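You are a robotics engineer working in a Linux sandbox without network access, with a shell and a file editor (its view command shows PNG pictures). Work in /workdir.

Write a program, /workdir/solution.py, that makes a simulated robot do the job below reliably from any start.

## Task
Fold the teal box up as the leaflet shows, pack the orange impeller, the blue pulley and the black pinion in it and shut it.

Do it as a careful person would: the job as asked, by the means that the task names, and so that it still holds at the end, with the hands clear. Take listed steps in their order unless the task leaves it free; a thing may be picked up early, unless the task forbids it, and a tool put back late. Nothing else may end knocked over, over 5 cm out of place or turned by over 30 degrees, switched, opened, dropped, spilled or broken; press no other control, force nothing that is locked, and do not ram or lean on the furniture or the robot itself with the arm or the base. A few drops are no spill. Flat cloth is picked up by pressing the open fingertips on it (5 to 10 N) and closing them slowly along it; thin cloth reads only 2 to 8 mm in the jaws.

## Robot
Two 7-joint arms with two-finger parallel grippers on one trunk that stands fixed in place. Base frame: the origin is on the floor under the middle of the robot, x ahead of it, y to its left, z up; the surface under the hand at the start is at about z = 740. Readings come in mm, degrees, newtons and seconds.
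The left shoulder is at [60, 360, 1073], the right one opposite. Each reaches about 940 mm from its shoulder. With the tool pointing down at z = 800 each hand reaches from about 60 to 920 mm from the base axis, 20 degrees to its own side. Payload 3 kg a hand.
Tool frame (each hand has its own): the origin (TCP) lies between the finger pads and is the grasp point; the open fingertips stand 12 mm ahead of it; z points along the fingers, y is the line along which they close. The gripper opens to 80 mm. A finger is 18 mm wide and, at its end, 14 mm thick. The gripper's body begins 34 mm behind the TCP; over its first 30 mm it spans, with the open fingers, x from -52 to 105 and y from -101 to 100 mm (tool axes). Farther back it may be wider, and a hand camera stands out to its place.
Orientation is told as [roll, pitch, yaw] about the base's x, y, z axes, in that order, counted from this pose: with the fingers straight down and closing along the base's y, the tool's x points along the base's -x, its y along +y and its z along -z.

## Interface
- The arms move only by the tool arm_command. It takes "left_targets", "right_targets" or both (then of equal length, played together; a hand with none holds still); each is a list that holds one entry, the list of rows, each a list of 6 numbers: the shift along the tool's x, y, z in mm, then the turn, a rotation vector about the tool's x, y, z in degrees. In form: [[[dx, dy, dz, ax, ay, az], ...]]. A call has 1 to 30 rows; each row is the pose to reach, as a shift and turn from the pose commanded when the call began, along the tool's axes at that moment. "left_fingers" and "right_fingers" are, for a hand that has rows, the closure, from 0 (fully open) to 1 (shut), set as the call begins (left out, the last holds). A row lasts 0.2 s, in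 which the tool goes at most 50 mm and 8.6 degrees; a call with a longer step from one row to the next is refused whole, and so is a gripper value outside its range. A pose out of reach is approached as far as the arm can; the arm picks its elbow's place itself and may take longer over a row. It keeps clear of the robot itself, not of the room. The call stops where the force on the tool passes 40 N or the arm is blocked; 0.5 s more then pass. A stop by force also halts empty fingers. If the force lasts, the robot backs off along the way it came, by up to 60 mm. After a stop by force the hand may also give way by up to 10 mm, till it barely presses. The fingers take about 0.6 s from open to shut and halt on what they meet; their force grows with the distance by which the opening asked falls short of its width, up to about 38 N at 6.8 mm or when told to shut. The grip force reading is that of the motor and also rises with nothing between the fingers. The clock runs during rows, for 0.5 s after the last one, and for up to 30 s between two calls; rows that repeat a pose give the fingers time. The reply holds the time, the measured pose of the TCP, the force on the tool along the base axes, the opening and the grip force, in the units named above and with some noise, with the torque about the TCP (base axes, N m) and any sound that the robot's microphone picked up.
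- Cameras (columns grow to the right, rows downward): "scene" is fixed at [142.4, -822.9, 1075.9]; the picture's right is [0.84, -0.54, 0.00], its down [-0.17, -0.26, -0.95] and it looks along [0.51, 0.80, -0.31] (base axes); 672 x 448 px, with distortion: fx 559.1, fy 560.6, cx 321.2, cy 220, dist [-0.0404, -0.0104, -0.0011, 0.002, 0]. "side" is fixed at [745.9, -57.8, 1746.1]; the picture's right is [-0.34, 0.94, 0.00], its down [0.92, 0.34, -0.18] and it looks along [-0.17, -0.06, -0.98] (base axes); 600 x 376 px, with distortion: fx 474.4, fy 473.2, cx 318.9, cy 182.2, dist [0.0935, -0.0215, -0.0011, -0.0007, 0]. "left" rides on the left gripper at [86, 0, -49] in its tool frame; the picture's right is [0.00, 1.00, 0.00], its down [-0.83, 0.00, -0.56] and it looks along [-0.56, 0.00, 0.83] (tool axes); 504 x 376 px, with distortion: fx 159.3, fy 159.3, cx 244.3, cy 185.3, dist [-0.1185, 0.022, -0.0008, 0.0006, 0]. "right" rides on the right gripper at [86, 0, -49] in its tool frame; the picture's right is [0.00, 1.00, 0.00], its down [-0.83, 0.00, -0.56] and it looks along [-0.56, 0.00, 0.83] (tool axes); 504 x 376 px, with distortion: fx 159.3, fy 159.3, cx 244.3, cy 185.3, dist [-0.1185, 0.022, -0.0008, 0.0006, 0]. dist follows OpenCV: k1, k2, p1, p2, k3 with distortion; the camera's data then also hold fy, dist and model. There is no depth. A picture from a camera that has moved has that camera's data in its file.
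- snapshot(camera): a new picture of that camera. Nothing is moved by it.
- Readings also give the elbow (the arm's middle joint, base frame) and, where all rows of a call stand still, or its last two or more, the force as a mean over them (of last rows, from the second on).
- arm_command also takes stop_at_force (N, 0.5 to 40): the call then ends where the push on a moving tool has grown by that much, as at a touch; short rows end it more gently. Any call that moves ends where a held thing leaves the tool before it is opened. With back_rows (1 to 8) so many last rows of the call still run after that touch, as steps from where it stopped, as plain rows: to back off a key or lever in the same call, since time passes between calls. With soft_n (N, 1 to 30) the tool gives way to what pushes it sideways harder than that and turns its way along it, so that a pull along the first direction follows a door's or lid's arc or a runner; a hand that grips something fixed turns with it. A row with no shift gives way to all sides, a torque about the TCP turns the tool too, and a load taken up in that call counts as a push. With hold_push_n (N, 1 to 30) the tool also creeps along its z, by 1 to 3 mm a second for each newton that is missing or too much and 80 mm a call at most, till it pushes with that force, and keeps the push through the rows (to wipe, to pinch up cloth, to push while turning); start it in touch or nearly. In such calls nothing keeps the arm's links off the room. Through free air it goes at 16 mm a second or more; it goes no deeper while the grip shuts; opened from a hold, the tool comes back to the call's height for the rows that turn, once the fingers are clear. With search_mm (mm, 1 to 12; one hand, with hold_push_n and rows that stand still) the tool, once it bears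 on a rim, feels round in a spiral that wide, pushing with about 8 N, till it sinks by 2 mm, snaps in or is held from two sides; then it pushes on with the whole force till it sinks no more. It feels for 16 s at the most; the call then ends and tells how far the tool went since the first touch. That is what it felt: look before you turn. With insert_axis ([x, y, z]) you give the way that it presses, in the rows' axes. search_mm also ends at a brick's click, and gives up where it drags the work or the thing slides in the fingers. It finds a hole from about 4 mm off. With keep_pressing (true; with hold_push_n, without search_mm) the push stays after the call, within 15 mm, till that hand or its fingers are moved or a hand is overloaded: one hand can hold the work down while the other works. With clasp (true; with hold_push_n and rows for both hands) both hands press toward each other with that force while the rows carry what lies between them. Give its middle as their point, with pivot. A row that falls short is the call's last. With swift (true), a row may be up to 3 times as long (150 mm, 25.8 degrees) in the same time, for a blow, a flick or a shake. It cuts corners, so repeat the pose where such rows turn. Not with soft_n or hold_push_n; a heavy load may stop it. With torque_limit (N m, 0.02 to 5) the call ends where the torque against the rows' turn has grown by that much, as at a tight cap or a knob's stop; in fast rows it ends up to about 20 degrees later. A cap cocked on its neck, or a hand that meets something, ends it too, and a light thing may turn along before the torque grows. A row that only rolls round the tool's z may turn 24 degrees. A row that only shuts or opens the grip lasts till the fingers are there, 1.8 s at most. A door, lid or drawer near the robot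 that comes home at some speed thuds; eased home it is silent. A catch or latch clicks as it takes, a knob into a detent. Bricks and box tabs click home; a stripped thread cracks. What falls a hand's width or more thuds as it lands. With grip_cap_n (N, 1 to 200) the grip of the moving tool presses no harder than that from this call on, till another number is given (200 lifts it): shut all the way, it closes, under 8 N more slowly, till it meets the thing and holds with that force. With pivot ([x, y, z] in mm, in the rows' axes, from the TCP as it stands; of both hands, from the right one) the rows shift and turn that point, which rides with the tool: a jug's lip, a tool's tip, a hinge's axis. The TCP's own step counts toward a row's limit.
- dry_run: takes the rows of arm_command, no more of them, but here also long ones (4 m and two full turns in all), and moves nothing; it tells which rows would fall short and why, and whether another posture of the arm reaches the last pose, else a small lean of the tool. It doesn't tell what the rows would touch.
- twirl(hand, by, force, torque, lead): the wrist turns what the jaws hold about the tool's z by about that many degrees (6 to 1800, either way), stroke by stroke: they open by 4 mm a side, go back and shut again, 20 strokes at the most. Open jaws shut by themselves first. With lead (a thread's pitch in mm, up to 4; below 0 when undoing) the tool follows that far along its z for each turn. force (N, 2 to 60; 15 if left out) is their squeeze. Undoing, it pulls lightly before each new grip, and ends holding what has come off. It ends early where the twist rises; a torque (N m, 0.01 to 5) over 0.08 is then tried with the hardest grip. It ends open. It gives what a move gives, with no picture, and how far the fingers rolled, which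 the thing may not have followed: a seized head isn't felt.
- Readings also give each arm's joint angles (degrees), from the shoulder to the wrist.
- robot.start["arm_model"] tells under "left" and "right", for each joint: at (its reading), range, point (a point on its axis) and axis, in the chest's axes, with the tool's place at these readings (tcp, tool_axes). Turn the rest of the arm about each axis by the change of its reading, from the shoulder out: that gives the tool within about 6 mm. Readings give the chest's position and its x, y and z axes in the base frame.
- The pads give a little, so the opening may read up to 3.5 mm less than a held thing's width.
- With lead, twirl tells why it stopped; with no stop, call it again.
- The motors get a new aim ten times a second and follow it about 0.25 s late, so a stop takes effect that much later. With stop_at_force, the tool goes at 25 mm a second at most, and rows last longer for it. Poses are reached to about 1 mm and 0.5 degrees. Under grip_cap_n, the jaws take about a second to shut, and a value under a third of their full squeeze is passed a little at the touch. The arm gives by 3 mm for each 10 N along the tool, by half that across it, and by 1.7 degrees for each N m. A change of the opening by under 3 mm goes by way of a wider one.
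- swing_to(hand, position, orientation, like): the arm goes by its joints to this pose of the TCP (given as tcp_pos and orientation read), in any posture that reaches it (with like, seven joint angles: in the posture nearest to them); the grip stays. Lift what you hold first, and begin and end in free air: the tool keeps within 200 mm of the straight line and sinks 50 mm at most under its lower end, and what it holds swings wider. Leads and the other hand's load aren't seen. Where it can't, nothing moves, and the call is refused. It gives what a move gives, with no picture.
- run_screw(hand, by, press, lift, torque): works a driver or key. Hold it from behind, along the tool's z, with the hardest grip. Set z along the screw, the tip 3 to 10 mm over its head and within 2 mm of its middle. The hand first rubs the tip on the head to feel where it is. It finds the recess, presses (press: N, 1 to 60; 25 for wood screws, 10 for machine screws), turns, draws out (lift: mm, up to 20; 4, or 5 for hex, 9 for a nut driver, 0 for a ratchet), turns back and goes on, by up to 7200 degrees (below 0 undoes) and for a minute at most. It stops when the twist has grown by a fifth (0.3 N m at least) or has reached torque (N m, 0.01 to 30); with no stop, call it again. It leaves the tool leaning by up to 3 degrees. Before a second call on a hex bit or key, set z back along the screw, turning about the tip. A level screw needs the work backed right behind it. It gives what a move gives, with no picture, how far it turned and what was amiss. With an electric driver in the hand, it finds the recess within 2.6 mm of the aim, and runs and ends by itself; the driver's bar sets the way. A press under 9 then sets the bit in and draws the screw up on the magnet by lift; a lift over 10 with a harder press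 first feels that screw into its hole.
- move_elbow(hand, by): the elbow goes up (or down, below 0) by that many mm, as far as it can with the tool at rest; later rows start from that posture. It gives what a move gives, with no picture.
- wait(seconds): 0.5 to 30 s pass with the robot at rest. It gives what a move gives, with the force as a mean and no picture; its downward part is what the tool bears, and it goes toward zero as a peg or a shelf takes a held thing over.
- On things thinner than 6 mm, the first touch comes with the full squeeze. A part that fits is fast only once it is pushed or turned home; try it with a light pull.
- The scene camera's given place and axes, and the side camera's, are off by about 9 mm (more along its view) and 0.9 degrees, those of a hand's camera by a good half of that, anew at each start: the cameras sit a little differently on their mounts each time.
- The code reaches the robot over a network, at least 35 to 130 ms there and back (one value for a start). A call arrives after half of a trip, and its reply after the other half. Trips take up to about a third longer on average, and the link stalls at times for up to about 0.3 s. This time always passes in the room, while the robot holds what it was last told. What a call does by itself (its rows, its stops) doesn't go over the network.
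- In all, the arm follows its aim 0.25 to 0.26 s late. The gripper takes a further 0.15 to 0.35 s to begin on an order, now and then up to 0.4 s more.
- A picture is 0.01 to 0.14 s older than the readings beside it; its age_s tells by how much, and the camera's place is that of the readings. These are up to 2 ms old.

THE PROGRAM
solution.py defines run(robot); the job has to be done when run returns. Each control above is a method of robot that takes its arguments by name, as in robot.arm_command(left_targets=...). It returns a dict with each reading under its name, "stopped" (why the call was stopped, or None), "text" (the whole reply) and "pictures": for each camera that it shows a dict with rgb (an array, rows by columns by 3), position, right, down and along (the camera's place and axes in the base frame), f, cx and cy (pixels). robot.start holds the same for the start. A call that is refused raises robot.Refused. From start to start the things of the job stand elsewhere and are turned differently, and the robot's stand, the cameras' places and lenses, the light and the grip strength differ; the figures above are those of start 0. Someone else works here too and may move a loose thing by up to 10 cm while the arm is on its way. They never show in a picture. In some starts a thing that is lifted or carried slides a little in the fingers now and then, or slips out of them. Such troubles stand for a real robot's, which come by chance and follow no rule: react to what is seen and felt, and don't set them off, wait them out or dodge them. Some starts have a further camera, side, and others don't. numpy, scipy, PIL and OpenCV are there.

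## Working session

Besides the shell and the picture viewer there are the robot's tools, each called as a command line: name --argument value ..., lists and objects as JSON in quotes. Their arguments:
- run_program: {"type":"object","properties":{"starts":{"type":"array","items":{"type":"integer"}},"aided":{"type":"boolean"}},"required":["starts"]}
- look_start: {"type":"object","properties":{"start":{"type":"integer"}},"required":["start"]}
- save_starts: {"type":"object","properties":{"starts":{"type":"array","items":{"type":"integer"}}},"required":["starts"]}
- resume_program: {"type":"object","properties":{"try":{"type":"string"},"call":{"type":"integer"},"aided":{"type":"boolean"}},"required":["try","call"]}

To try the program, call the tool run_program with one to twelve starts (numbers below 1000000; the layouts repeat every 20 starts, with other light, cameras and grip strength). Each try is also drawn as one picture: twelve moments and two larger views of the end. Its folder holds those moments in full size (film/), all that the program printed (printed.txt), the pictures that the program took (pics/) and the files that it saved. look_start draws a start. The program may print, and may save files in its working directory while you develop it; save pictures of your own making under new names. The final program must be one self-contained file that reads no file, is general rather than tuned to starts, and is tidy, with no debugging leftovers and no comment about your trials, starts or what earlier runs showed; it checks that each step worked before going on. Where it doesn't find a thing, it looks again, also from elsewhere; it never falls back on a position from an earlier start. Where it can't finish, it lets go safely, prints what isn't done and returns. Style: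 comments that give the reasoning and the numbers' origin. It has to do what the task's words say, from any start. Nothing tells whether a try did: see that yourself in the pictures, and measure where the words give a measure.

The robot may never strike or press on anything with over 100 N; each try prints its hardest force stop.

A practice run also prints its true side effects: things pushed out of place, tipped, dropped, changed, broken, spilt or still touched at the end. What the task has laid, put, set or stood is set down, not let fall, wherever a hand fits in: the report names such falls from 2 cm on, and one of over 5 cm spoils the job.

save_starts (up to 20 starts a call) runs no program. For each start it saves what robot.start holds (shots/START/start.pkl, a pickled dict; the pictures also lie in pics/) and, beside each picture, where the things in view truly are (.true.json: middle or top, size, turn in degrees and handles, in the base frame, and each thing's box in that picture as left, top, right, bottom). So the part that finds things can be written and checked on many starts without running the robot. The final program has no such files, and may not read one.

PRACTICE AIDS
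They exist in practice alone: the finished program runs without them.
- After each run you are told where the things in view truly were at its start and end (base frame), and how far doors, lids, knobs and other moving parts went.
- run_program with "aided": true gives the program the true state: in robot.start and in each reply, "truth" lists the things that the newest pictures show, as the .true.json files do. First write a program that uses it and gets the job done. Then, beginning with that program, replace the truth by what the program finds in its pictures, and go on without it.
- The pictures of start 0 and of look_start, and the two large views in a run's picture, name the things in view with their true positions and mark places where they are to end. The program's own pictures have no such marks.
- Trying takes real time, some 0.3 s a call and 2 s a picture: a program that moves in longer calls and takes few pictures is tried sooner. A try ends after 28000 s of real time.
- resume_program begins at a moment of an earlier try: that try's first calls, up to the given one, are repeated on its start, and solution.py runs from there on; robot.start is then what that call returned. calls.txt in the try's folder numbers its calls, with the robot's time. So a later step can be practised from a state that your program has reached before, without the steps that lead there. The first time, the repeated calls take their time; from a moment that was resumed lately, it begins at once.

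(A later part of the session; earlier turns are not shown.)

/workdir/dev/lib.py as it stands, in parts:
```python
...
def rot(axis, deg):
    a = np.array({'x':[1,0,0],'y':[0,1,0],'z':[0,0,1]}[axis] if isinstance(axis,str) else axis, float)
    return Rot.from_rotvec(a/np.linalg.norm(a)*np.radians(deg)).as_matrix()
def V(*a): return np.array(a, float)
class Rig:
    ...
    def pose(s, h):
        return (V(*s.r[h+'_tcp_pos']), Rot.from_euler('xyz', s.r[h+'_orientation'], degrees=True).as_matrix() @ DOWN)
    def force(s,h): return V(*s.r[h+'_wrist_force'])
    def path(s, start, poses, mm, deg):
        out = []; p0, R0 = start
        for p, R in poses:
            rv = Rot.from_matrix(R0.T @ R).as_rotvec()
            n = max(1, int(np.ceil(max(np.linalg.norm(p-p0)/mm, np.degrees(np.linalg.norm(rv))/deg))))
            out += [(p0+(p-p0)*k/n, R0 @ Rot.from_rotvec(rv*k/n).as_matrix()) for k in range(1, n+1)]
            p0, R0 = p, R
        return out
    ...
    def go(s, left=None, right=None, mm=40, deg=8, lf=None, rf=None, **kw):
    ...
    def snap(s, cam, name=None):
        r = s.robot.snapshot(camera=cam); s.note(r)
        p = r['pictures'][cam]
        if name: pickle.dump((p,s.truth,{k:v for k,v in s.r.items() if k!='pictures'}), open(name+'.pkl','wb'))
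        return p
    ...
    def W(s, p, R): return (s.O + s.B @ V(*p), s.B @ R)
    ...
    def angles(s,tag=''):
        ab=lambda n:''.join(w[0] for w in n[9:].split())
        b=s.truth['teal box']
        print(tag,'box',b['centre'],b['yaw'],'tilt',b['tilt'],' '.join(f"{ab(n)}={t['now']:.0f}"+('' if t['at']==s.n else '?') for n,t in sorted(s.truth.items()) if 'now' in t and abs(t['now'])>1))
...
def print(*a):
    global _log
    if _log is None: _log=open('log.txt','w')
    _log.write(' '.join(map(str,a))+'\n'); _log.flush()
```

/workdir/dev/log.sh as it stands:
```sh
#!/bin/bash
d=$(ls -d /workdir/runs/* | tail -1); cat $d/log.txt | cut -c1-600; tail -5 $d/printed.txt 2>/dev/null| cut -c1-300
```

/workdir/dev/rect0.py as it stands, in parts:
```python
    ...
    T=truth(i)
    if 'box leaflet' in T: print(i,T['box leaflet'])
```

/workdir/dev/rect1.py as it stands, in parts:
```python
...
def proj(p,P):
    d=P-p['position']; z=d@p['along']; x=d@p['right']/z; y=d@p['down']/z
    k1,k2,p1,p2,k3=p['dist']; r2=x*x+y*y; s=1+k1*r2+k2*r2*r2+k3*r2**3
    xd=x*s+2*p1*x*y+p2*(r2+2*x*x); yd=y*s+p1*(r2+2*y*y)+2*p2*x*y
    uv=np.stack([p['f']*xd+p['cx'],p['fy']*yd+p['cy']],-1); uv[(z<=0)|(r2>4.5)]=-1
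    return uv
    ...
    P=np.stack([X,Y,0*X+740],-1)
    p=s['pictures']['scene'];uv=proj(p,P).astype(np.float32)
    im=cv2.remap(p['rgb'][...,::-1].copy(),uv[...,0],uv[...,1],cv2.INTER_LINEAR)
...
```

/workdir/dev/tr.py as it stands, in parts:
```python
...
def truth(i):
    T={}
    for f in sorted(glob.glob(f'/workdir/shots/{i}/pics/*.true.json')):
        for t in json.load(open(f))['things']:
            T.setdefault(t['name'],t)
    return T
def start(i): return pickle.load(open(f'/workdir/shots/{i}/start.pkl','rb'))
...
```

View /workdir/dev/v/a.png

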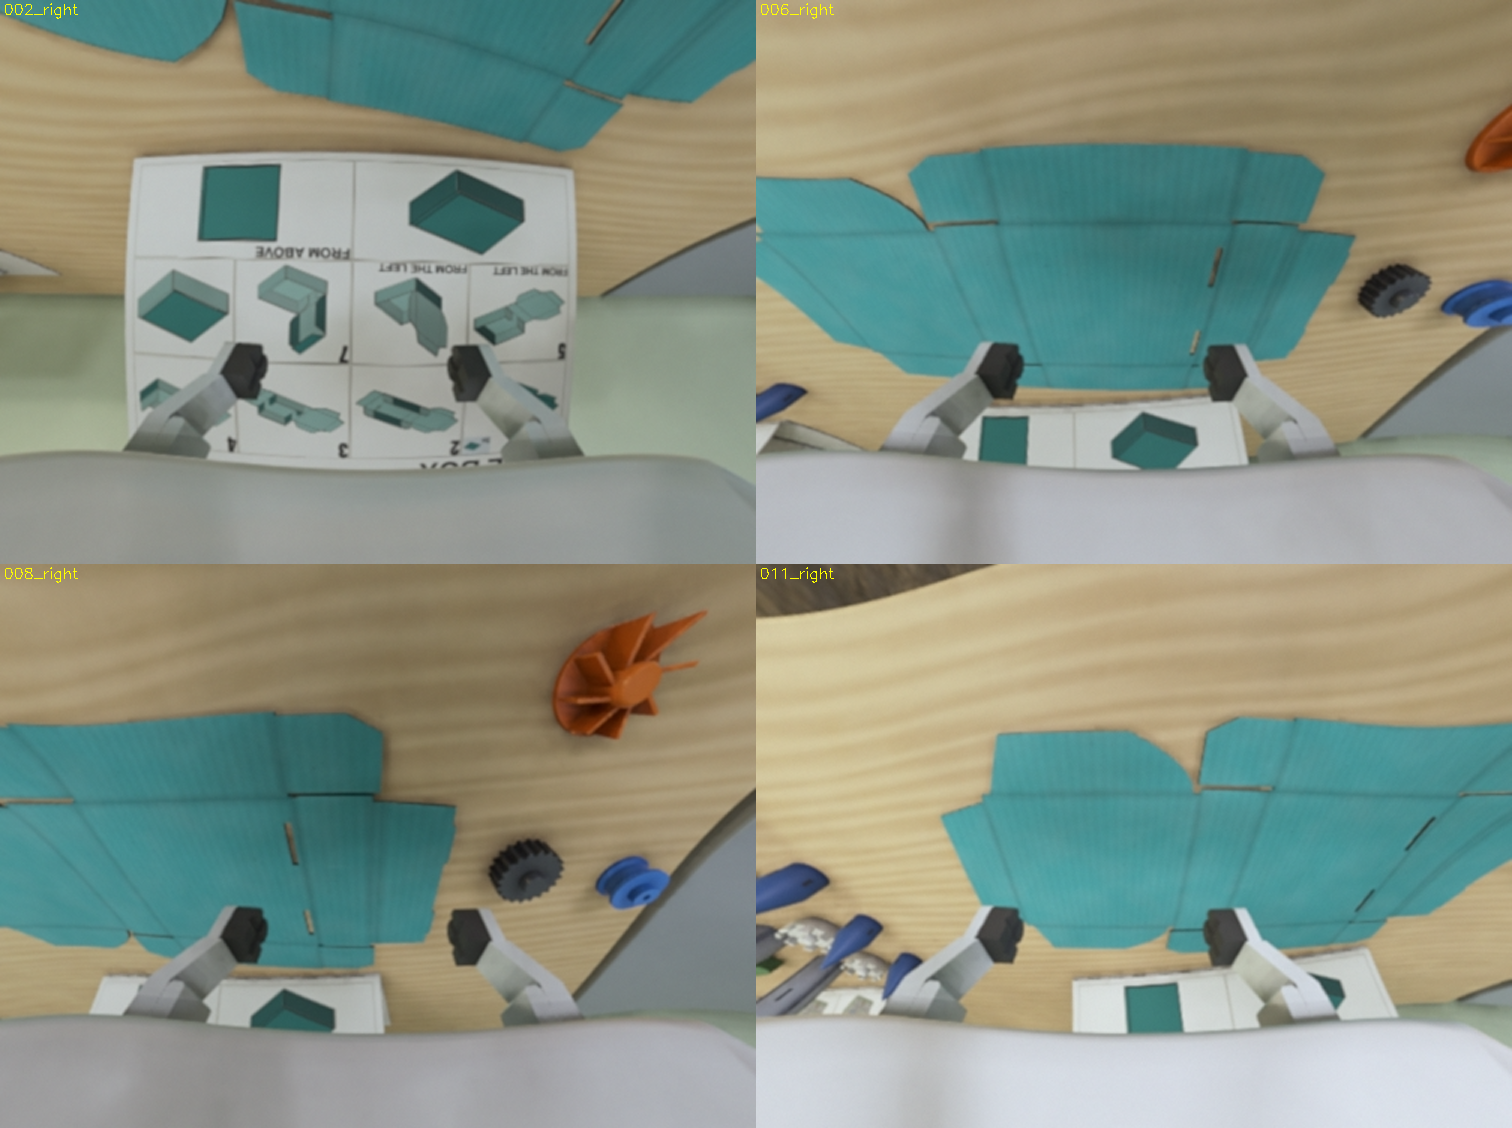

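```bash
cd /workdir; cat runs/018_start2/log.txt; cat runs/017_start2/log.txt | cut -c1-400; cat runs/016_start2/log.txt | cut -c1-500; cat runs/016_start2/solution.py | sed -n '/^def run/,$p'; cat runs/018_start2/printed.txt | tail -20
```

```text
45 (117.9,29.7 F2.7,-1.9 a42.8) back (138.1,2.2 F0.0,-0.7 a19.5) (138.1,2.2 F0.0,-0.2 a19.5)
60 (109.1,38.6 F3.6,-1.1 a56.5) back (136.0,11.3 F0.1,-0.9 a25.2) (136.2,11.3 F-0.4,-0.1 a25.2)
75 (97.3,44.1 F3.1,-1.6 a71.4) back (135.0,16.9 F0.3,1.1 a35.6) (135.0,17.0 F0.7,-0.3 a35.6)
90 (82.5,46.7 F3.0,0.4 a89.3) back (129.6,24.1 F-0.7,1.0 a45.3) (130.3,25.0 F-0.5,-0.2 a45.3)
105 (71.1,46.7 F3.4,0.5 a103.3) back (124.1,31.5 F-0.3,-0.4 a53.6) (124.6,31.7 F-0.1,0.5 a53.6)
120 (62.7,44.2 F9.2,7.9 a112.1) back (118.6,36.7 F-0.3,-0.1 a64.0) (118.5,36.8 F0.4,0.5 a63.8)
135 (52.9,39.7 F14.1,14.2 a123.1) back (111.7,41.6 F0.9,-0.3 a79.3) (111.6,41.5 F-0.5,-0.9 a79.3)
150 (44.5,33.7 F15.7,23.8 a133.1) back (98.5,45.8 F-0.4,0.2 a82.0) (98.5,45.8 F-0.4,0.6 a81.9)
   STOP stopped in row 21 (right hand): the force on the tool passed its limit at 43 N (the readings are from after the stop); the commanded pose is now the m
165 (39.2,30.5 F1.1,3.8 a140.4) back (96.6,45.2 F-1.0,0.2 a80.2) (96.6,45.1 F-0.1,-1.0 a80.2)
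30s box [600.0, -125.0, 741.0] 174.0 tilt 0 lfe=1 rbe=-6 rfe=-28 rs=80
(132.1,1.6 F0.2,-0.4 a8.1)
(130.8,1.9 F2.5,0.4 a8.1)
(130.1,3.0 F5.0,-0.6 a9.4)
(129.0,3.8 F8.3,0.9 a10.3)
(128.2,4.4 F10.0,1.5 a11.0)
(124.4,6.4 F12.4,2.0 a13.3)
(121.0,8.0 F14.1,1.6 a15.1)
 t=7.9 | l [-28.9 -70.3  17.2] F[ 8.6 -4.6 26.8] g79.8
(78.8,47.3 F-0.6,-1.0 a8)
 box [586.0, -122.0, 741.0] 171.0 tilt 0 lfe=1 rs=8
(87.4,57.5 F0.5,0.9 a8)
rel (138.8,55.7 F0.1,0.0 a8)
def run(robot):
    g = Rig(robot); g.frame()
    T = rot('z',180)@DOWN     # tool x (camera) toward box +X
    RL = rot('x',20)@rot('z',-90)@T
    Y=10
    g.go(left=g.W((-28,-70,80),RL), right=g.W((100,50,80),rot('z',90)@T), lf=0, rf=1)
    g.go(left=g.W((-28,-70,25),RL))
    g.go(left=g.W((-28,-70,5),RL),stop_at_force=3,mm=3)
    dn=[float(v) for v in RL.T@V(0,0,-1)]
    g.go(left=[g.cmd['left']]*8,hold_push_n=28,keep_pressing=True,insert_axis=dn); g.snap('scene'); g.show('',['left'])
    rs=lambda: g.truth['teal box right side']['now']
    Q = rot('y',2)@rot('z',90)@T
    s = np.sign((Q@V(0,1,0))[0]); tip=Q@V(0,-s*14,12.3)
    def P(x,z): return g.W(V(x,Y,z)-tip,Q)
    def at():
        p,R=g.pose('right'); q=g.B.T@(p-g.O)+tip; F=g.B.T@g.force('right')
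        return f"({q[0]:.1f},{q[2]:.1f} F{F[0]:.1f},{F[2]:.1f} a{rs():.0f})"
    Y=60
    g.go(right=P(138,12))
    g.go(right=P(138,-3),stop_at_force=3,mm=2)
    ax=[float(v) for v in Q.T@V(-1,0,0)]
    p,R=g.cmd['right']
    C=lambda t:(p+g.B@V(51.5*(np.cos(np.radians(t))-1),0,51.5*np.sin(np.radians(t))),R)
    g.go(right=[C(t) for t in [0]*10+[1,2,4,6,8,11,14,18,22,26,30,35,40,45,50,55,60,65,65,65]],hold_push_n=9,insert_axis=ax,keep_pressing=True); print(at()); g.angles()
    g.go(right=(g.cmd['right'][0]+g.B@V(10,0,10),R)); print(at())
    g.go(right=P(140,55));print('rel',at())
    if rs()<15: return
    g.go(right=P(140,8)); g.frame()
    def A(th,r):
        t=np.radians(th); return P(81.5+r*np.cos(t)+1.5*np.sin(t),1.5+r*np.sin(t)-1.5*np.cos(t))
    cur=rs()
    for th in (75,90,105,120,135,150,165):
        L=[A(t,42) for t in np.arange(cur,th+1,5)]+[A(th,42)]*5
        g.go(right=L,mm=6); a=at()
        L=[A(t,42) for t in np.arange(th,max(th-100,rs()*0+15),-5)]
        g.go(right=L); b=at(); g.note(robot.wait(seconds=3)); print(th,a,'back',b,at()); cur=max(th-100,rs()*0+15)
    g.note(robot.wait(seconds=30)); g.angles('30s')
    g.snap('scene')
```

```bash
cd /workdir
python - <<'E'
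import sys; sys.path.insert(0,'dev')
from tr import *
from rect1 import proj
import cv2
out=[]
for i in range(20):
    s=start(i); T=truth(i); L=T['box leaflet']
    print(i,L['centre'],L['yaw'],end=' | ')
    Y,X=np.meshgrid(np.arange(450,-750,-4.),np.arange(1000,200,-4.))
    P=np.stack([X,Y,0*X+740],-1)
    p=s['pictures']['side'];uv=proj(p,P).astype(np.float32)
    im=cv2.remap(p['rgb'][...,::-1].copy(),uv[...,0],uv[...,1],cv2.INTER_LINEAR)
    p=s['pictures']['scene'];uv=proj(p,P).astype(np.float32)
    im2=cv2.remap(p['rgb'][...,::-1].copy(),uv[...,0],uv[...,1],cv2.INTER_LINEAR)
    m=im2.sum(2)==0; im2[m]=im[m]; im=im2
    for x in range(300,1000,100):
        for y in range(-700,450,100): cv2.circle(im,((450-y)//4,(1000-x)//4),1,(0,0,255) if y else (255,255,255),-1)
    cv2.putText(im,str(i),(270,20),0,.6,(255,255,255),2)
    out.append(im)
cv2.imwrite('dev/v/a.png',np.vstack([np.hstack(out[i*5:i*5+5]) for i in range(4)]))
E
```

```text
Traceback (most recent call last):
  File "<stdin>", line 7, in <module>
KeyError: 'box leaflet'
```

View /workdir/dev/v/a.png

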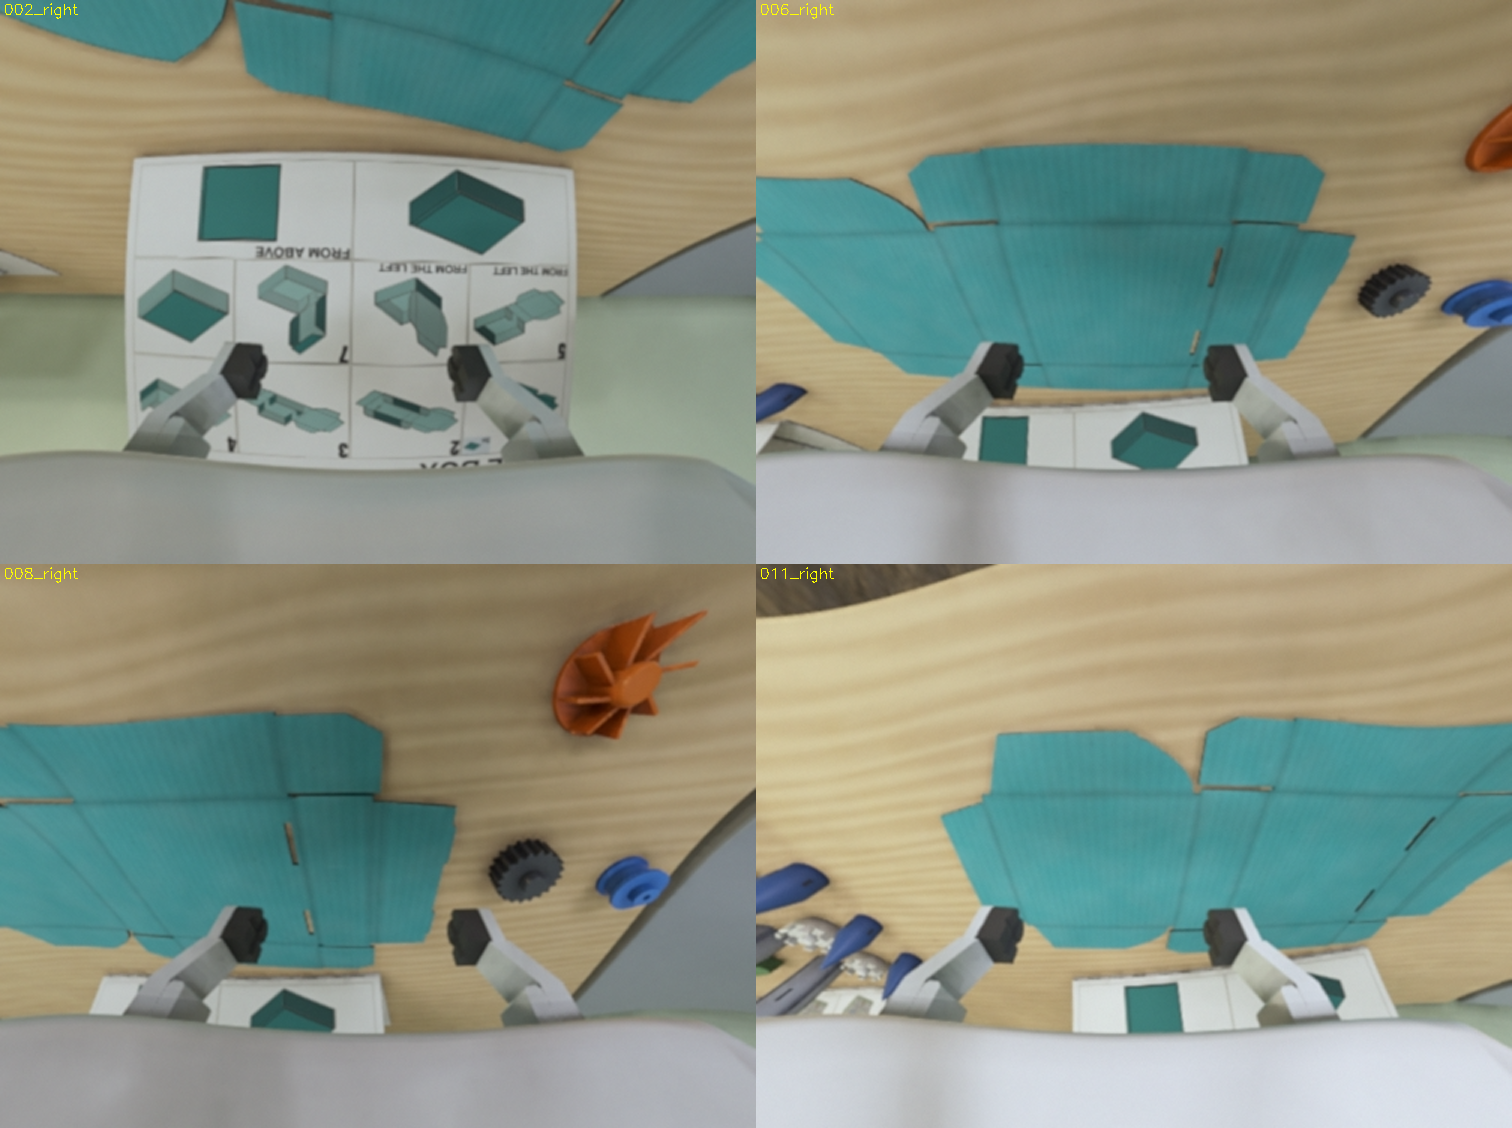

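```bash
cd /workdir; python - <<'E'
import sys; sys.path.insert(0,'dev')
from tr import *
from rect1 import proj
import cv2
out=[]
for i in range(20):
    s=start(i); T=truth(i); L=T.get('box leaflet')
    if L: print(i,L['centre'][:2],L['yaw'],end=' | ')
    Y,X=np.meshgrid(np.arange(450,-750,-4.),np.arange(1000,200,-4.))
    P=np.stack([X,Y,0*X+740],-1)
    p=s['pictures']['side'];uv=proj(p,P).astype(np.float32)
    im=cv2.remap(p['rgb'][...,::-1].copy(),uv[...,0],uv[...,1],cv2.INTER_LINEAR)
    p=s['pictures']['scene'];uv=proj(p,P).astype(np.float32)
    im2=cv2.remap(p['rgb'][...,::-1].copy(),uv[...,0],uv[...,1],cv2.INTER_LINEAR)
    m=im2.sum(2)==0; im2[m]=im[m]; im=im2
    for x in range(300,1000,100):
        for y in range(-700,450,100): cv2.circle(im,((450-y)//4,(1000-x)//4),1,(0,0,255) if y else (255,255,255),-1)
    cv2.putText(im,str(i),(270,20),0,.6,(255,255,255),2)
    out.append(im)
cv2.imwrite('dev/v/a.png',np.vstack([np.hstack(out[i*5:i*5+5]) for i in range(4)]))
E
```

```text
1 [788.0, -185.0] -85.0 | 2 [835.0, -209.0] -92.0 | 4 [860.0, -130.0] -105.0 | 7 [848.0, -197.0] -82.0 | 10 [837.0, -191.0] -88.0 | 11 [874.0, -284.0] -77.0 | 12 [864.0, -95.0] -100.0 | 13 [836.0, -215.0] -101.0 | 14 [941.0, -222.0] -87.0 | 15 [809.0, -328.0] -99.0 | 18 [806.0, -251.0] -87.0 | 
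```

View /workdir/dev/v/a.png

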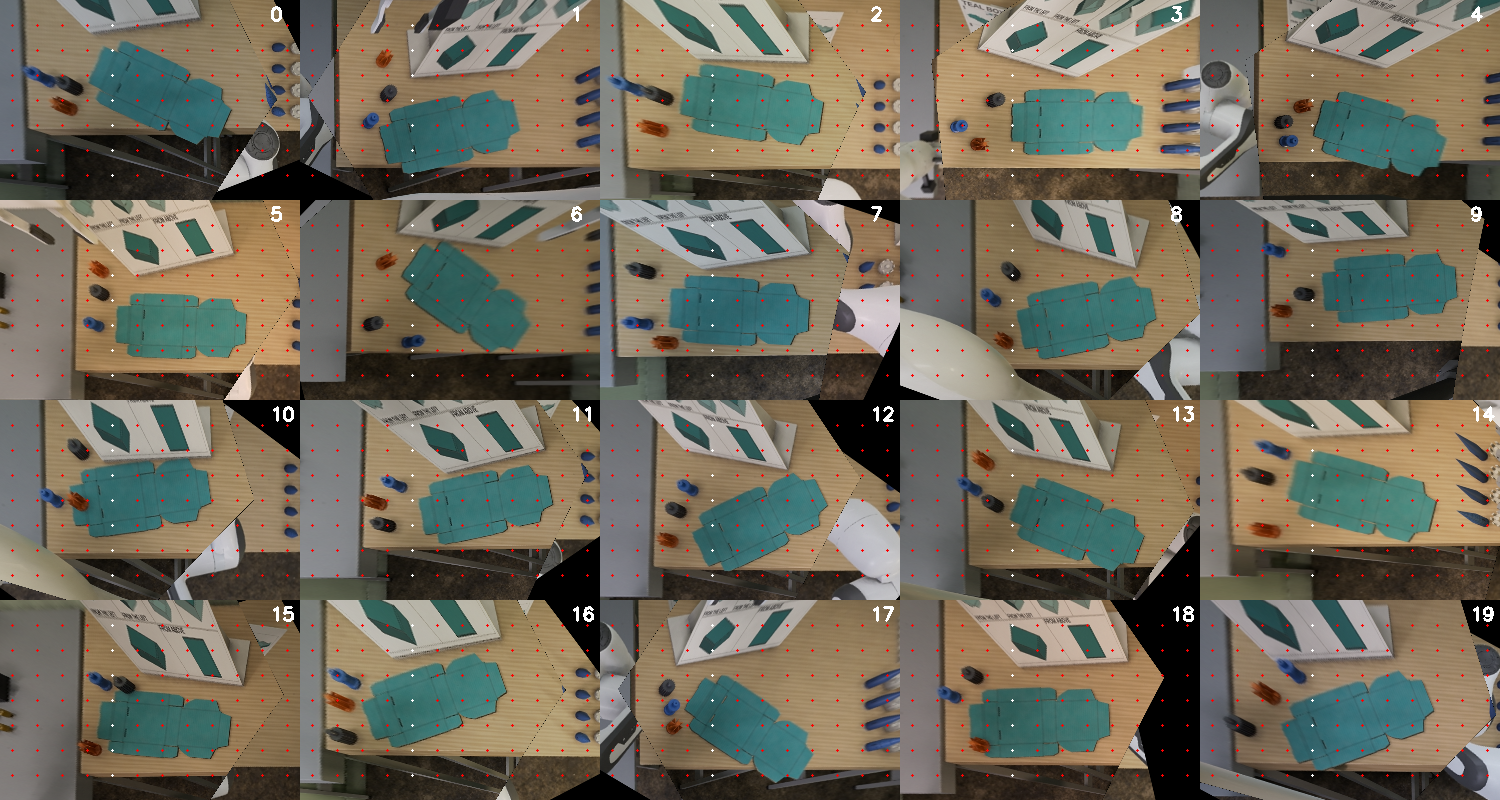

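```bash
cd /workdir; cat > dev/lib2.py <<'E'
X_,Y_,Z_=np.eye(3)
TIP=12.4
def upright(cam):
    cam=np.array(cam,float); return np.c_[cam,np.cross(-Z_,cam),-Z_]
def lean(R,toward,deg):
    return rot(np.cross(Z_,toward),deg)@R if deg else R
def by_edge(R,point,face,gap=0):
    s=np.sign(R[:,1]@face); return (V(*point)-R@V(0,s*(gap/2+14),TIP),R)
def by_tips(R,point): return (V(*point)-R@V(0,0,TIP),R)
class Job(Rig):
    def locate(s,cam='scene'):
        s.snap(cam); b=s.truth['teal box']; n=b['at']
        M={'teal box':(0,0),'teal box back wall':(0,86.4),'teal box front wall':(0,-86.5),'teal box left side':(-81.5,0),'teal box right side':(81.5,0)}
        A=[];Q=[]
        for k,m in M.items():
            t=s.truth.get(k)
            if t and t['at']==n: A.append(m);Q.append(t.get('pivot',t['centre'])[:2])
        A=np.array(A,float);Q=np.array(Q,float)
        a=A-A.mean(0);q=Q-Q.mean(0)
        yaw=np.degrees(np.arctan2((a[:,0]*q[:,1]-a[:,1]*q[:,0]).sum(),(a*q).sum())) if len(A)>2 else b['yaw']
        s.B=rot('z',yaw); s.O=V(*(Q.mean(0)-s.B[:2,:2]@A.mean(0)),740); s.angles(f'[{s.n} yaw {yaw:.1f}]')
    def loc(s,h):
        p,R=s.pose(h); return s.B.T@(p-s.O),s.B.T@R
    def cm(s,h):
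        p,R=s.cmd[h]; return s.B.T@(p-s.O),s.B.T@R
    def mv(s,h,poses,gap=None,**kw):
        poses=[poses] if isinstance(poses,tuple) else poses
        f={} if gap is None else {h[0]+'f':float(1-gap/80)}
        return s.go(**{h:[s.W(*q) for q in poses]},**f,**kw)
    def axis(s,h,d): return [float(v) for v in s.cm(h)[1].T@d]
    def up(s,h,z,gap=None):
        p,R=s.cm(h); return s.mv(h,(V(p[0],p[1],max(z,p[2])),R),gap)
    def travel(s,h,pose,z=100,gap=None):
        p,R=s.cm(h); q,S=pose
        s.mv(h,[(V(p[0],p[1],max(z,p[2])),R),(V(q[0],q[1],max(z,q[2])),S),pose],gap)
    def press(s,h,R,x,y,gap=80,n=28):
        s.travel(h,by_tips(R,(x,y,12)),gap=gap)
        s.mv(h,by_tips(R,(x,y,-2)),stop_at_force=3,mm=3)
        s.mv(h,[s.cm(h)]*8,hold_push_n=n,keep_pressing=True,insert_axis=s.axis(h,-Z_))
    def F(s,h): return np.round(s.B.T@s.force(h),1)
    def ang(s,n): return s.truth['teal box '+n]['now']
    def rim(s,hinge,out,L,th,m,pre=0):
        t=np.radians(th); r=L if th<=90 else L-m
        p=hinge+out*(r*np.cos(t)+1.5*np.sin(t)-pre)+Z_*(r*np.sin(t)-1.5*np.cos(t)-(m if th<=90 else 0))
        return p
    def peel(s,h,R0,hinge,out,L,top,roll=18):
        ax=np.cross(out,Z_); R=rot(ax,2)@R0
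        s.travel(h,by_edge(R,hinge+out*(L+5)+Z_*8,-out),gap=0,z=70)
        s.mv(h,by_edge(R,hinge+out*(L+5)-Z_*5,-out),stop_at_force=3,mm=2)
        p,_=s.cm(h); e=p+R@V(0,np.sign(R[:,1]@-out)*14,TIP); print(' touch',np.round(e,1))
        T=[0]*12+[1,2,4,6,9,12,15,19,23,27,31,35,40,45,50]
        T=[t for t in T if t<top]+[top]*2
        P=[by_edge(rot(ax,min(t,roll))@R,e+L*(out*(np.cos(np.radians(t))-1)+Z_*np.sin(np.radians(t))),-out) for t in T]
        s.mv(h,P,hold_push_n=9,insert_axis=s.axis(h,-out),keep_pressing=True)
        print(' peel',np.round(s.loc(h)[0],1),s.F(h)); s.angles()
    def fold(s,h,R0,hinge,out,L,t0,t1,m=8,back=True):
        R=rot(np.cross(out,Z_),2)@R0
        m=min(m,s.rim(hinge,out,L,t0,0)[2]-1.5) if t0>0 else m
        pre=lambda t:np.interp(t,[30,70],[3.5,0])
        A=lambda t,p:by_edge(R,s.rim(hinge,out,L,t,m,p),-out)
        s.travel(h,A(t0,-8),gap=0,z=80)
        s.mv(h,[A(t0,-1)]+[A(t0,pre(t0))]*2+[A(t,pre(t)) for t in np.arange(t0,t1,6)]+[A(t1,pre(t1))]*4,mm=7)
        print(' fold',np.round(s.loc(h)[0],1),s.F(h)); s.angles()
        if back: s.mv(h,[A(t,-3) for t in np.arange(t1,min(t1*.45,t1-30),-10)])
E
cat > dev/e4.py <<'E'
def run(robot):
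    g=Job(robot); g.locate()
    RL=upright(-Y_); RR=upright(Y_)
    g.mv('left',(V(0,-250,200),RL))
    g.press('right',RR,0,50,n=12)
    p,R=g.cmd['right']; B=rot('z',180); O=V(428,-150,740)
    g.go(right=(O+B@g.B.T@(p-g.O),B@g.B.T@R),mm=15,deg=2,hold_push_n=12)
    g.up('right',80); g.locate()
    g.press('left',lean(RL,-Y_,8),0,-45); g.locate()
    for sx in (1,-1):
        out=sx*X_; hinge=V(sx*81.5,55,1.5); name='right side' if sx>0 else 'left side'
        if sx>0: g.fold('right',RR,hinge,out,51.5,0,62,m=6)
        else:
            g.peel('right',RR,hinge,out,51.5,55)
            p,R=g.cm('right'); g.mv('right',(p+out*25+Z_*5,R))
        g.locate()
    g.up('right',100); g.up('left',80); g.locate()
E
cat > dev/mk.sh <<'E'
#!/bin/bash
cat /workdir/dev/lib.py /workdir/dev/lib2.py "$@" > /workdir/solution.py
E
dev/mk.sh dev/e4.py
```

```text
(no output)
```

run_program --starts '[2]' --aided true

```text
start 2: the program ran to its end; ended at 40 s after 24 calls; force stops 4, the hardest at 41 N; side effects: none; picture: runs/019_start2/film.png
truly, at the start (base frame, mm): teal box middle [580.0, -120.0, 742.0], turned 170.0 degrees; orange impeller middle [476.0, 163.0, 752.0], turned 87.0 degrees; teal box inside top [580.0, -122.0, 743.0], turned 170.0 degrees; blue pulley middle [633.0, 243.0, 753.0], turned -96.0 degrees; black pinion middle [599.0, 138.0, 753.0], turned -170.0 degrees; teal box back wall middle [561.0, -231.0, 742.0], turned to -0.1 degrees (shut 90.0, open 0.0); teal box left back ear middle [667.0, -249.0, 742.0], turned to -0.0 degrees (shut 90.0, open 0.0); teal box left side middle [686.0, -138.0, 742.0], turned to -0.0 degrees (shut 90.0, open 0.0); box leaflet middle [835.0, -209.0, 873.0], turned -92.0 degrees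; teal box right back ear middle [456.0, -212.0, 742.0], turned to -0.0 degrees (shut 90.0, open 0.0); teal box lid middle [543.0, -336.0, 741.0], turned to 0.1 degrees (shut 90.0, open 0.0); teal box left lid wing middle [638.0, -356.0, 741.0], turned to 0.0 degrees (shut 90.0, open 0.0); teal box right side middle [474.0, -102.0, 742.0], turned to -0.0 degrees (shut 90.0, open 0.0); teal box right lid wing middle [447.0, -323.0, 741.0], turned to 0.0 degrees (shut 90.0, open 0.0); teal box front wall middle [599.0, -10.0, 742.0], turned to 0.0 degrees (shut 90.0, open 0.0); teal box left front ear middle [705.0, -28.0, 742.0], turned to 0.0 degrees (shut 90.0, open 0.0)
truly, at the end (base frame, mm): teal box middle [556.0, -129.0, 741.0], turned 171.0 degrees; orange impeller middle [476.0, 163.0, 752.0], turned 87.0 degrees; teal box inside top [556.0, -130.0, 743.0], turned 171.0 degrees; blue pulley middle [633.0, 243.0, 753.0], turned -96.0 degrees; black pinion middle [599.0, 138.0, 753.0], turned -170.0 degrees; teal box front wall middle [574.0, -18.0, 742.0], turned to 0.2 degrees (shut 90.0, open 0.0); teal box left side middle [662.0, -146.0, 742.0], turned to 0.2 degrees (shut 90.0, open 0.0); teal box left back ear middle [644.0, -256.0, 742.0], turned to 0.2 degrees (shut 90.0, open 0.0); teal box wall top middle [579.0, 11.0, 742.0], turned to -0.0 degrees (shut 90.0, open 0.0); teal box back wall middle [538.0, -239.0, 741.0], turned to 0.0 degrees (shut 90.0, open 0.0); teal box right side middle [451.0, -111.0, 742.0], turned to 0.1 degrees (shut 90.0, open 0.0); teal box inner wall middle [583.0, 39.0, 742.0], turned to -0.0 degrees (shut 90.0, open 0.0); teal box right front ear middle [469.0, 0.0, 742.0], turned to 0.4 degrees (shut 90.0, open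 0.0); teal box left front ear middle [680.0, -35.0, 742.0], turned to 0.3 degrees (shut 90.0, open 0.0); teal box left lid wing middle [616.0, -364.0, 742.0], turned to 0.0 degrees (shut 90.0, open 0.0); teal box lid middle [521.0, -345.0, 741.0], turned to -0.0 degrees (shut 90.0, open 0.0)
truly, parts that move: teal box back wall turns from 90 (shut) to 0 (open) degrees: -0.1 at the start, -0.1 to 0.1 on the way, 0 at the end; teal box left back ear turns from 90 (shut) to 0 (open) degrees: -0 at the start, -0 to 0.2 on the way, 0.2 at the end; teal box left side turns from 90 (shut) to 0 (open) degrees: -0 at the start, -0 to 0.2 on the way, 0.2 at the end; teal box right back ear turns from 90 (shut) to 0 (open) degrees: -0 at the start, -0 to 0.2 on the way, 0.2 at the end; teal box lid turns from 90 (shut) to 0 (open) degrees: 0.1 at the start, -0 to 0.1 on the way, -0 at the end; teal box left lid wing turns from 90 (shut) to 0 (open) degrees: 0 at the start, 0 to 0 on the way, 0 at the end; teal box right side turns from 90 (shut) to 0 (open) degrees: -0 at the start, -0 to 0.2 on the way, 0.1 at the end; teal box right lid wing turns from 90 (shut) to 0 (open) degrees: 0 at the start, 0 to 0 on the way, 0 at the end
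```

```bash
cd /workdir; dev/log.sh
```

```text
[2 yaw 170.2] box [580.0, -120.0, 742.0] 170.0 tilt 0 
   STOP stopped in row 5 (right hand): the force on the tool passed its limit at 40 N (the readings are from after the stop); the commanded pose is now the me
[9 yaw 171.1] box [553.0, -126.0, 741.0] 171.0 tilt 0 
[13 yaw 170.9] box [553.0, -127.0, 741.0] 171.0 tilt 0 
   STOP stopped in row 7 (right hand): the force on the tool passed its limit at 40 N (the readings are from after the stop); the commanded pose is now the me
   STOP stopped in row 4 (right hand): the force on the tool passed its limit at 41 N (the readings are from after the stop); the commanded pose is now the me
 fold [152.1  54.1  13. ] [ 2.4 -0.1  0.1]
 box [555.0, -128.0, 741.0] 171.0 tilt 0 
[17 yaw 170.8] box [555.0, -128.0, 741.0] 171.0 tilt 0 
   STOP stopped in row 11 (right hand): the force on the tool passed its limit at 40 N (the readings are from after the stop); the commanded pose is now the m
 touch [-138.1   54.1   35.2]
 peel [-46.2  54.   83.8] [ 0.7 -0.5  0.4]
 box [556.0, -129.0, 741.0] 171.0 tilt 0 
[22 yaw 170.8] box [556.0, -129.0, 741.0] 171.0 tilt 0 
[25 yaw 170.8] box [556.0, -129.0, 741.0] 171.0 tilt 0 
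```

```bash
cd /workdir; cut -c1-260 runs/019_start2/calls.txt; ls runs/019_start2/film runs/019_start2/pics
```

```text
1 0.1 s snapshot
2 3.3 s arm_command
3 6.7 s arm_command
4 8.3 s arm_command
5 10.6 s arm_command
6 12.1 s arm_command
7 13.1 s arm_command
8 13.2 s snapshot
9 16.1 s arm_command
10 17.6 s arm_command
11 19.8 s arm_command
12 19.9 s snapshot
13 23.0 s arm_command
14 24.3 s arm_command
15 25.9 s arm_command
16 26.0 s snapshot
17 28.8 s arm_command
18 30.7 s arm_command
19 37.1 s arm_command
20 37.9 s arm_command
21 38.0 s snapshot
22 38.8 s arm_command
23 39.8 s arm_command
24 39.9 s snapshot
runs/019_start2/film:
00_0s.png
01_0s.png
02_7s.png
03_12s.png
04_13s.png
05_20s.png
06_26s.png
07_26s.png
08_37s.png
09_38s.png
10_40s.png
11_40s.png

runs/019_start2/pics:
000_left.json
000_left.png
000_right.json
000_right.png
000_scene.json
000_scene.png
000_side.json
000_side.png
001_scene.json
001_scene.png
010_scene.json
010_scene.png
015_scene.json
015_scene.png
020_scene.json
020_scene.png
026_scene.json
026_scene.png
029_scene.json
029_scene.png
```

View /workdir/runs/019_start2/film.png

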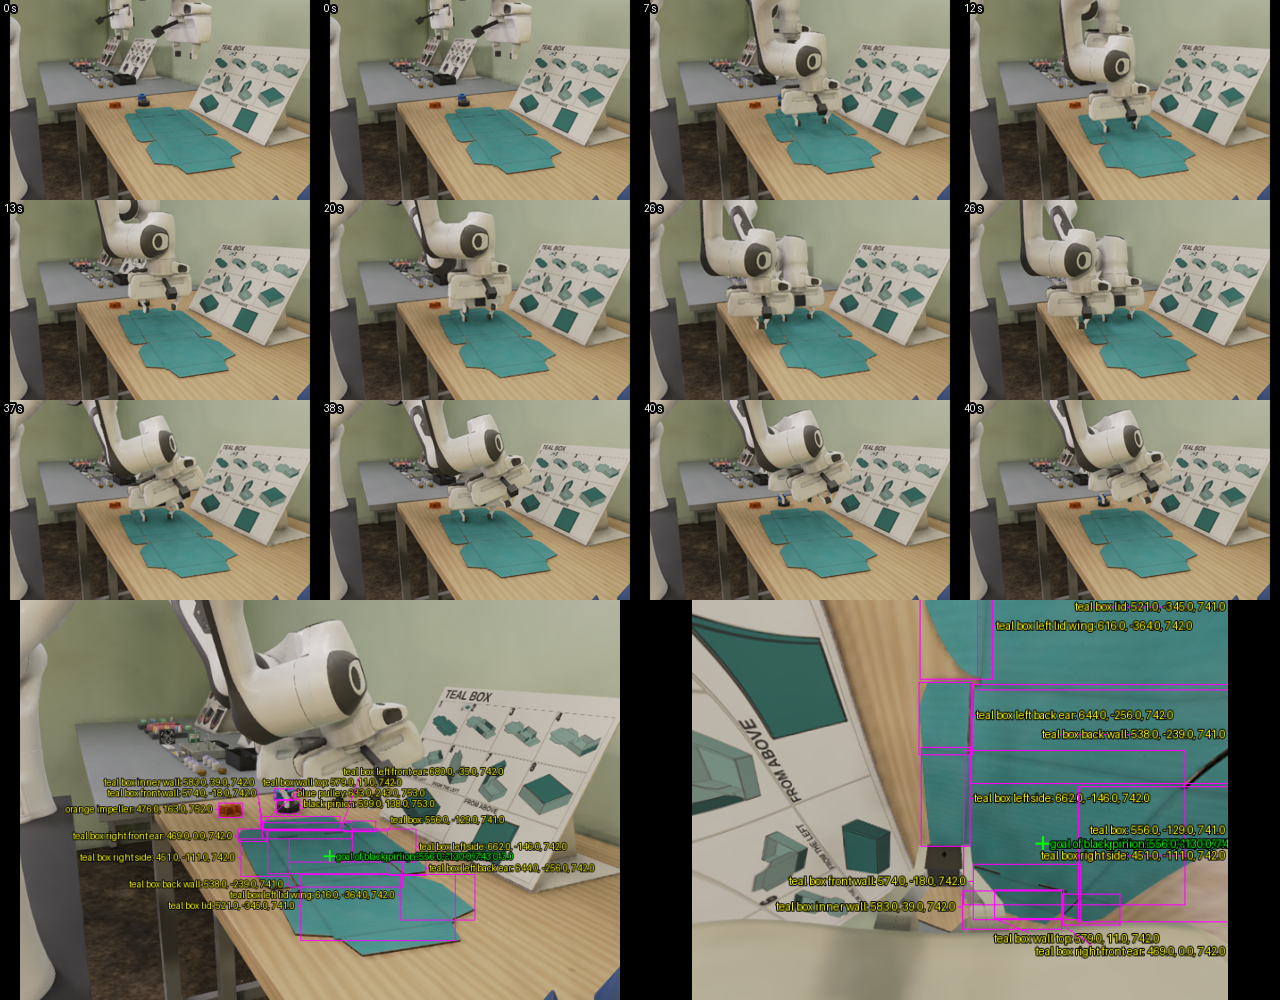

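```bash
cd /workdir; cat > dev/e5.py <<'E'
def run(robot):
    g=Job(robot); g.locate()
    RL=upright(-Y_); RR=upright(Y_)
    g.mv('left',(V(0,-250,200),RL))
    g.press('right',RR,0,50,n=6)
    sg=1
    for n,mm in ((6,2),(6,5),(6,10),(12,2),(12,5),(12,10),(0,2),(0,5),(0,10)):
        p,R=g.cm('right')
        if n==0:
            g.mv('right',(V(p[0],p[1],3+TIP+4),R)); g.mv('right',(V(p[0],p[1],3+TIP-3),R),stop_at_force=3,mm=2); p,R=g.cm('right'); p=p-Z_*1.5
        r=g.mv('right',(p+X_*sg*40,R),mm=mm,**({'hold_push_n':n,'keep_pressing':True} if n else {}))
        print(n,mm,sg,np.round(g.loc('right')[0],1),g.F('right'),r['text'][:60] if r['stopped'] else ''); g.angles(); sg=-sg
    g.up('right',80); g.locate()
E
dev/mk.sh dev/e5.py
```

```text
(no output)
```

run_program --starts '[2]' --aided true

```text
start 2: the program ran to its end; ended at 43 s after 22 calls; force stops 1, the hardest at 40 N; side effects: none; picture: runs/020_start2/film.png
truly, at the start (base frame, mm): teal box middle [580.0, -120.0, 742.0], turned 170.0 degrees; orange impeller middle [476.0, 163.0, 752.0], turned 87.0 degrees; teal box inside top [580.0, -122.0, 743.0], turned 170.0 degrees; blue pulley middle [633.0, 243.0, 753.0], turned -96.0 degrees; black pinion middle [599.0, 138.0, 753.0], turned -170.0 degrees; teal box back wall middle [561.0, -231.0, 742.0], turned to -0.1 degrees (shut 90.0, open 0.0); teal box left back ear middle [667.0, -249.0, 742.0], turned to -0.0 degrees (shut 90.0, open 0.0); teal box left side middle [686.0, -138.0, 742.0], turned to -0.0 degrees (shut 90.0, open 0.0); box leaflet middle [835.0, -209.0, 873.0], turned -92.0 degrees; teal box right back ear middle [456.0, -212.0, 742.0], turned to -0.0 degrees (shut 90.0, open 0.0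); teal box lid middle [543.0, -336.0, 741.0], turned to 0.1 degrees (shut 90.0, open 0.0); teal box left lid wing middle [638.0, -356.0, 741.0], turned to 0.0 degrees (shut 90.0, open 0.0); teal box right side middle [474.0, -102.0, 742.0], turned to -0.0 degrees (shut 90.0, open 0.0); teal box right lid wing middle [447.0, -323.0, 741.0], turned to 0.0 degrees (shut 90.0, open 0.0); teal box front wall middle [599.0, -10.0, 742.0], turned to 0.0 degrees (shut 90.0, open 0.0); teal box left front ear middle [705.0, -28.0, 742.0], turned to 0.0 degrees (shut 90.0, open 0.0)
truly, at the end (base frame, mm): teal box middle [566.0, -111.0, 741.0], turned 171.0 degrees; orange impeller middle [476.0, 163.0, 752.0], turned 87.0 degrees; teal box inside top [566.0, -113.0, 743.0], turned 171.0 degrees; blue pulley middle [633.0, 243.0, 753.0], turned -96.0 degrees; black pinion middle [599.0, 138.0, 753.0], turned -170.0 degrees; teal box right side middle [460.0, -94.0, 742.0], turned to 0.0 degrees (shut 90.0, open 0.0); teal box back wall middle [548.0, -222.0, 741.0], turned to -0.0 degrees (shut 90.0, open 0.0); teal box right back ear middle [443.0, -204.0, 742.0], turned to 0.2 degrees (shut 90.0, open 0.0); teal box left side middle [672.0, -128.0, 742.0], turned to 0.2 degrees (shut 90.0, open 0.0); teal box left back ear middle [654.0, -238.0, 742.0], turned to 0.1 degrees (shut 90.0, open 0.0); teal box lid middle [531.0, -328.0, 741.0], turned to 0.0 degrees (shut 90.0, open 0.0); teal box right lid wing middle [435.0, -315.0, 742.0], turned to 0.0 degrees (shut 90.0, open 0.0); teal box front wall middle [584.0, 0.0, 742.0], turned to 0.0 degrees (shut 90.0, open 0.0); teal box right front ear middle [478.0, 17.0, 742.0], turned to 0.2 degrees (shut 90.0, open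 0.0); teal box inner wall middle [593.0, 56.0, 742.0], turned to -0.0 degrees (shut 90.0, open 0.0); teal box wall top middle [588.0, 28.0, 742.0], turned to 0.0 degrees (shut 90.0, open 0.0)
truly, parts that move: teal box back wall turns from 90 (shut) to 0 (open) degrees: -0.1 at the start, -0.1 to 0.1 on the way, -0 at the end; teal box left back ear turns from 90 (shut) to 0 (open) degrees: -0 at the start, -0 to 0.1 on the way, 0.1 at the end; teal box left side turns from 90 (shut) to 0 (open) degrees: -0 at the start, -0 to 0.2 on the way, 0.2 at the end; teal box right back ear turns from 90 (shut) to 0 (open) degrees: -0 at the start, -0 to 0.2 on the way, 0.2 at the end; teal box lid turns from 90 (shut) to 0 (open) degrees: 0.1 at the start, -0 to 0.1 on the way, 0 at the end; teal box left lid wing turns from 90 (shut) to 0 (open) degrees: 0 at the start, 0 to 0 on the way, 0 at the end; teal box right side turns from 90 (shut) to 0 (open) degrees: -0 at the start, -0 to 0.2 on the way, 0 at the end; teal box right lid wing turns from 90 (shut) to 0 (open) degrees: 0 at the start, 0 to 0 on the way, 0 at the end
```

```bash
cd /workdir; dev/log.sh
```

```text
[2 yaw 170.2] box [580.0, -120.0, 742.0] 170.0 tilt 0 
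6 2 1 [38.7 49.7 15.1] [-2.7  1.2  8.3] 
 box [560.0, -116.0, 741.0] 171.0 tilt 0 
6 5 -1 [ 0.2 49.2 15.2] [1.5 0.3 5.8] 
 box [575.0, -118.0, 741.0] 171.0 tilt 0 
6 10 1 [39.3 49.4 15.1] [-2.   0.1  5.3] 
 box [564.0, -115.0, 741.0] 170.0 tilt 0 
12 2 -1 [ 0.7 48.2 15.1] [ 2.1 -0.4 10.7] 
 box [591.0, -118.0, 741.0] 171.0 tilt 0 
12 5 1 [37.1 49.5 15.1] [-5.9  1.4 12.2] 
 box [567.0, -115.0, 741.0] 170.0 tilt 0 
   STOP stopped in row 3 (right hand): the force on the tool passed its limit at 40 N (the readings are from after the stop); the commanded pose is now the me
12 10 -1 [27.5 48.7 15.5] [ 0.6 -0.5  2.4] clock: 26.7
left_tcp_pos: [622.7, 126.3, 939.8]
left_orienta
 box [574.0, -115.0, 741.0] 171.0 tilt 0 
0 2 1 [67.4 48.7 15.2] [-1.   2.1  6.1] 
 box [564.0, -112.0, 741.0] 171.0 tilt 0 
0 5 -1 [27.5 47.7 15. ] [ 1.6 -0.6  5.6] 
 box [573.0, -113.0, 741.0] 171.0 tilt 0 
0 10 1 [66.6 49.3 15.3] [-1.   1.1  3.2] 
 box [566.0, -111.0, 741.0] 171.0 tilt 0 
[23 yaw 170.8] box [566.0, -111.0, 741.0] 171.0 tilt 0 
```

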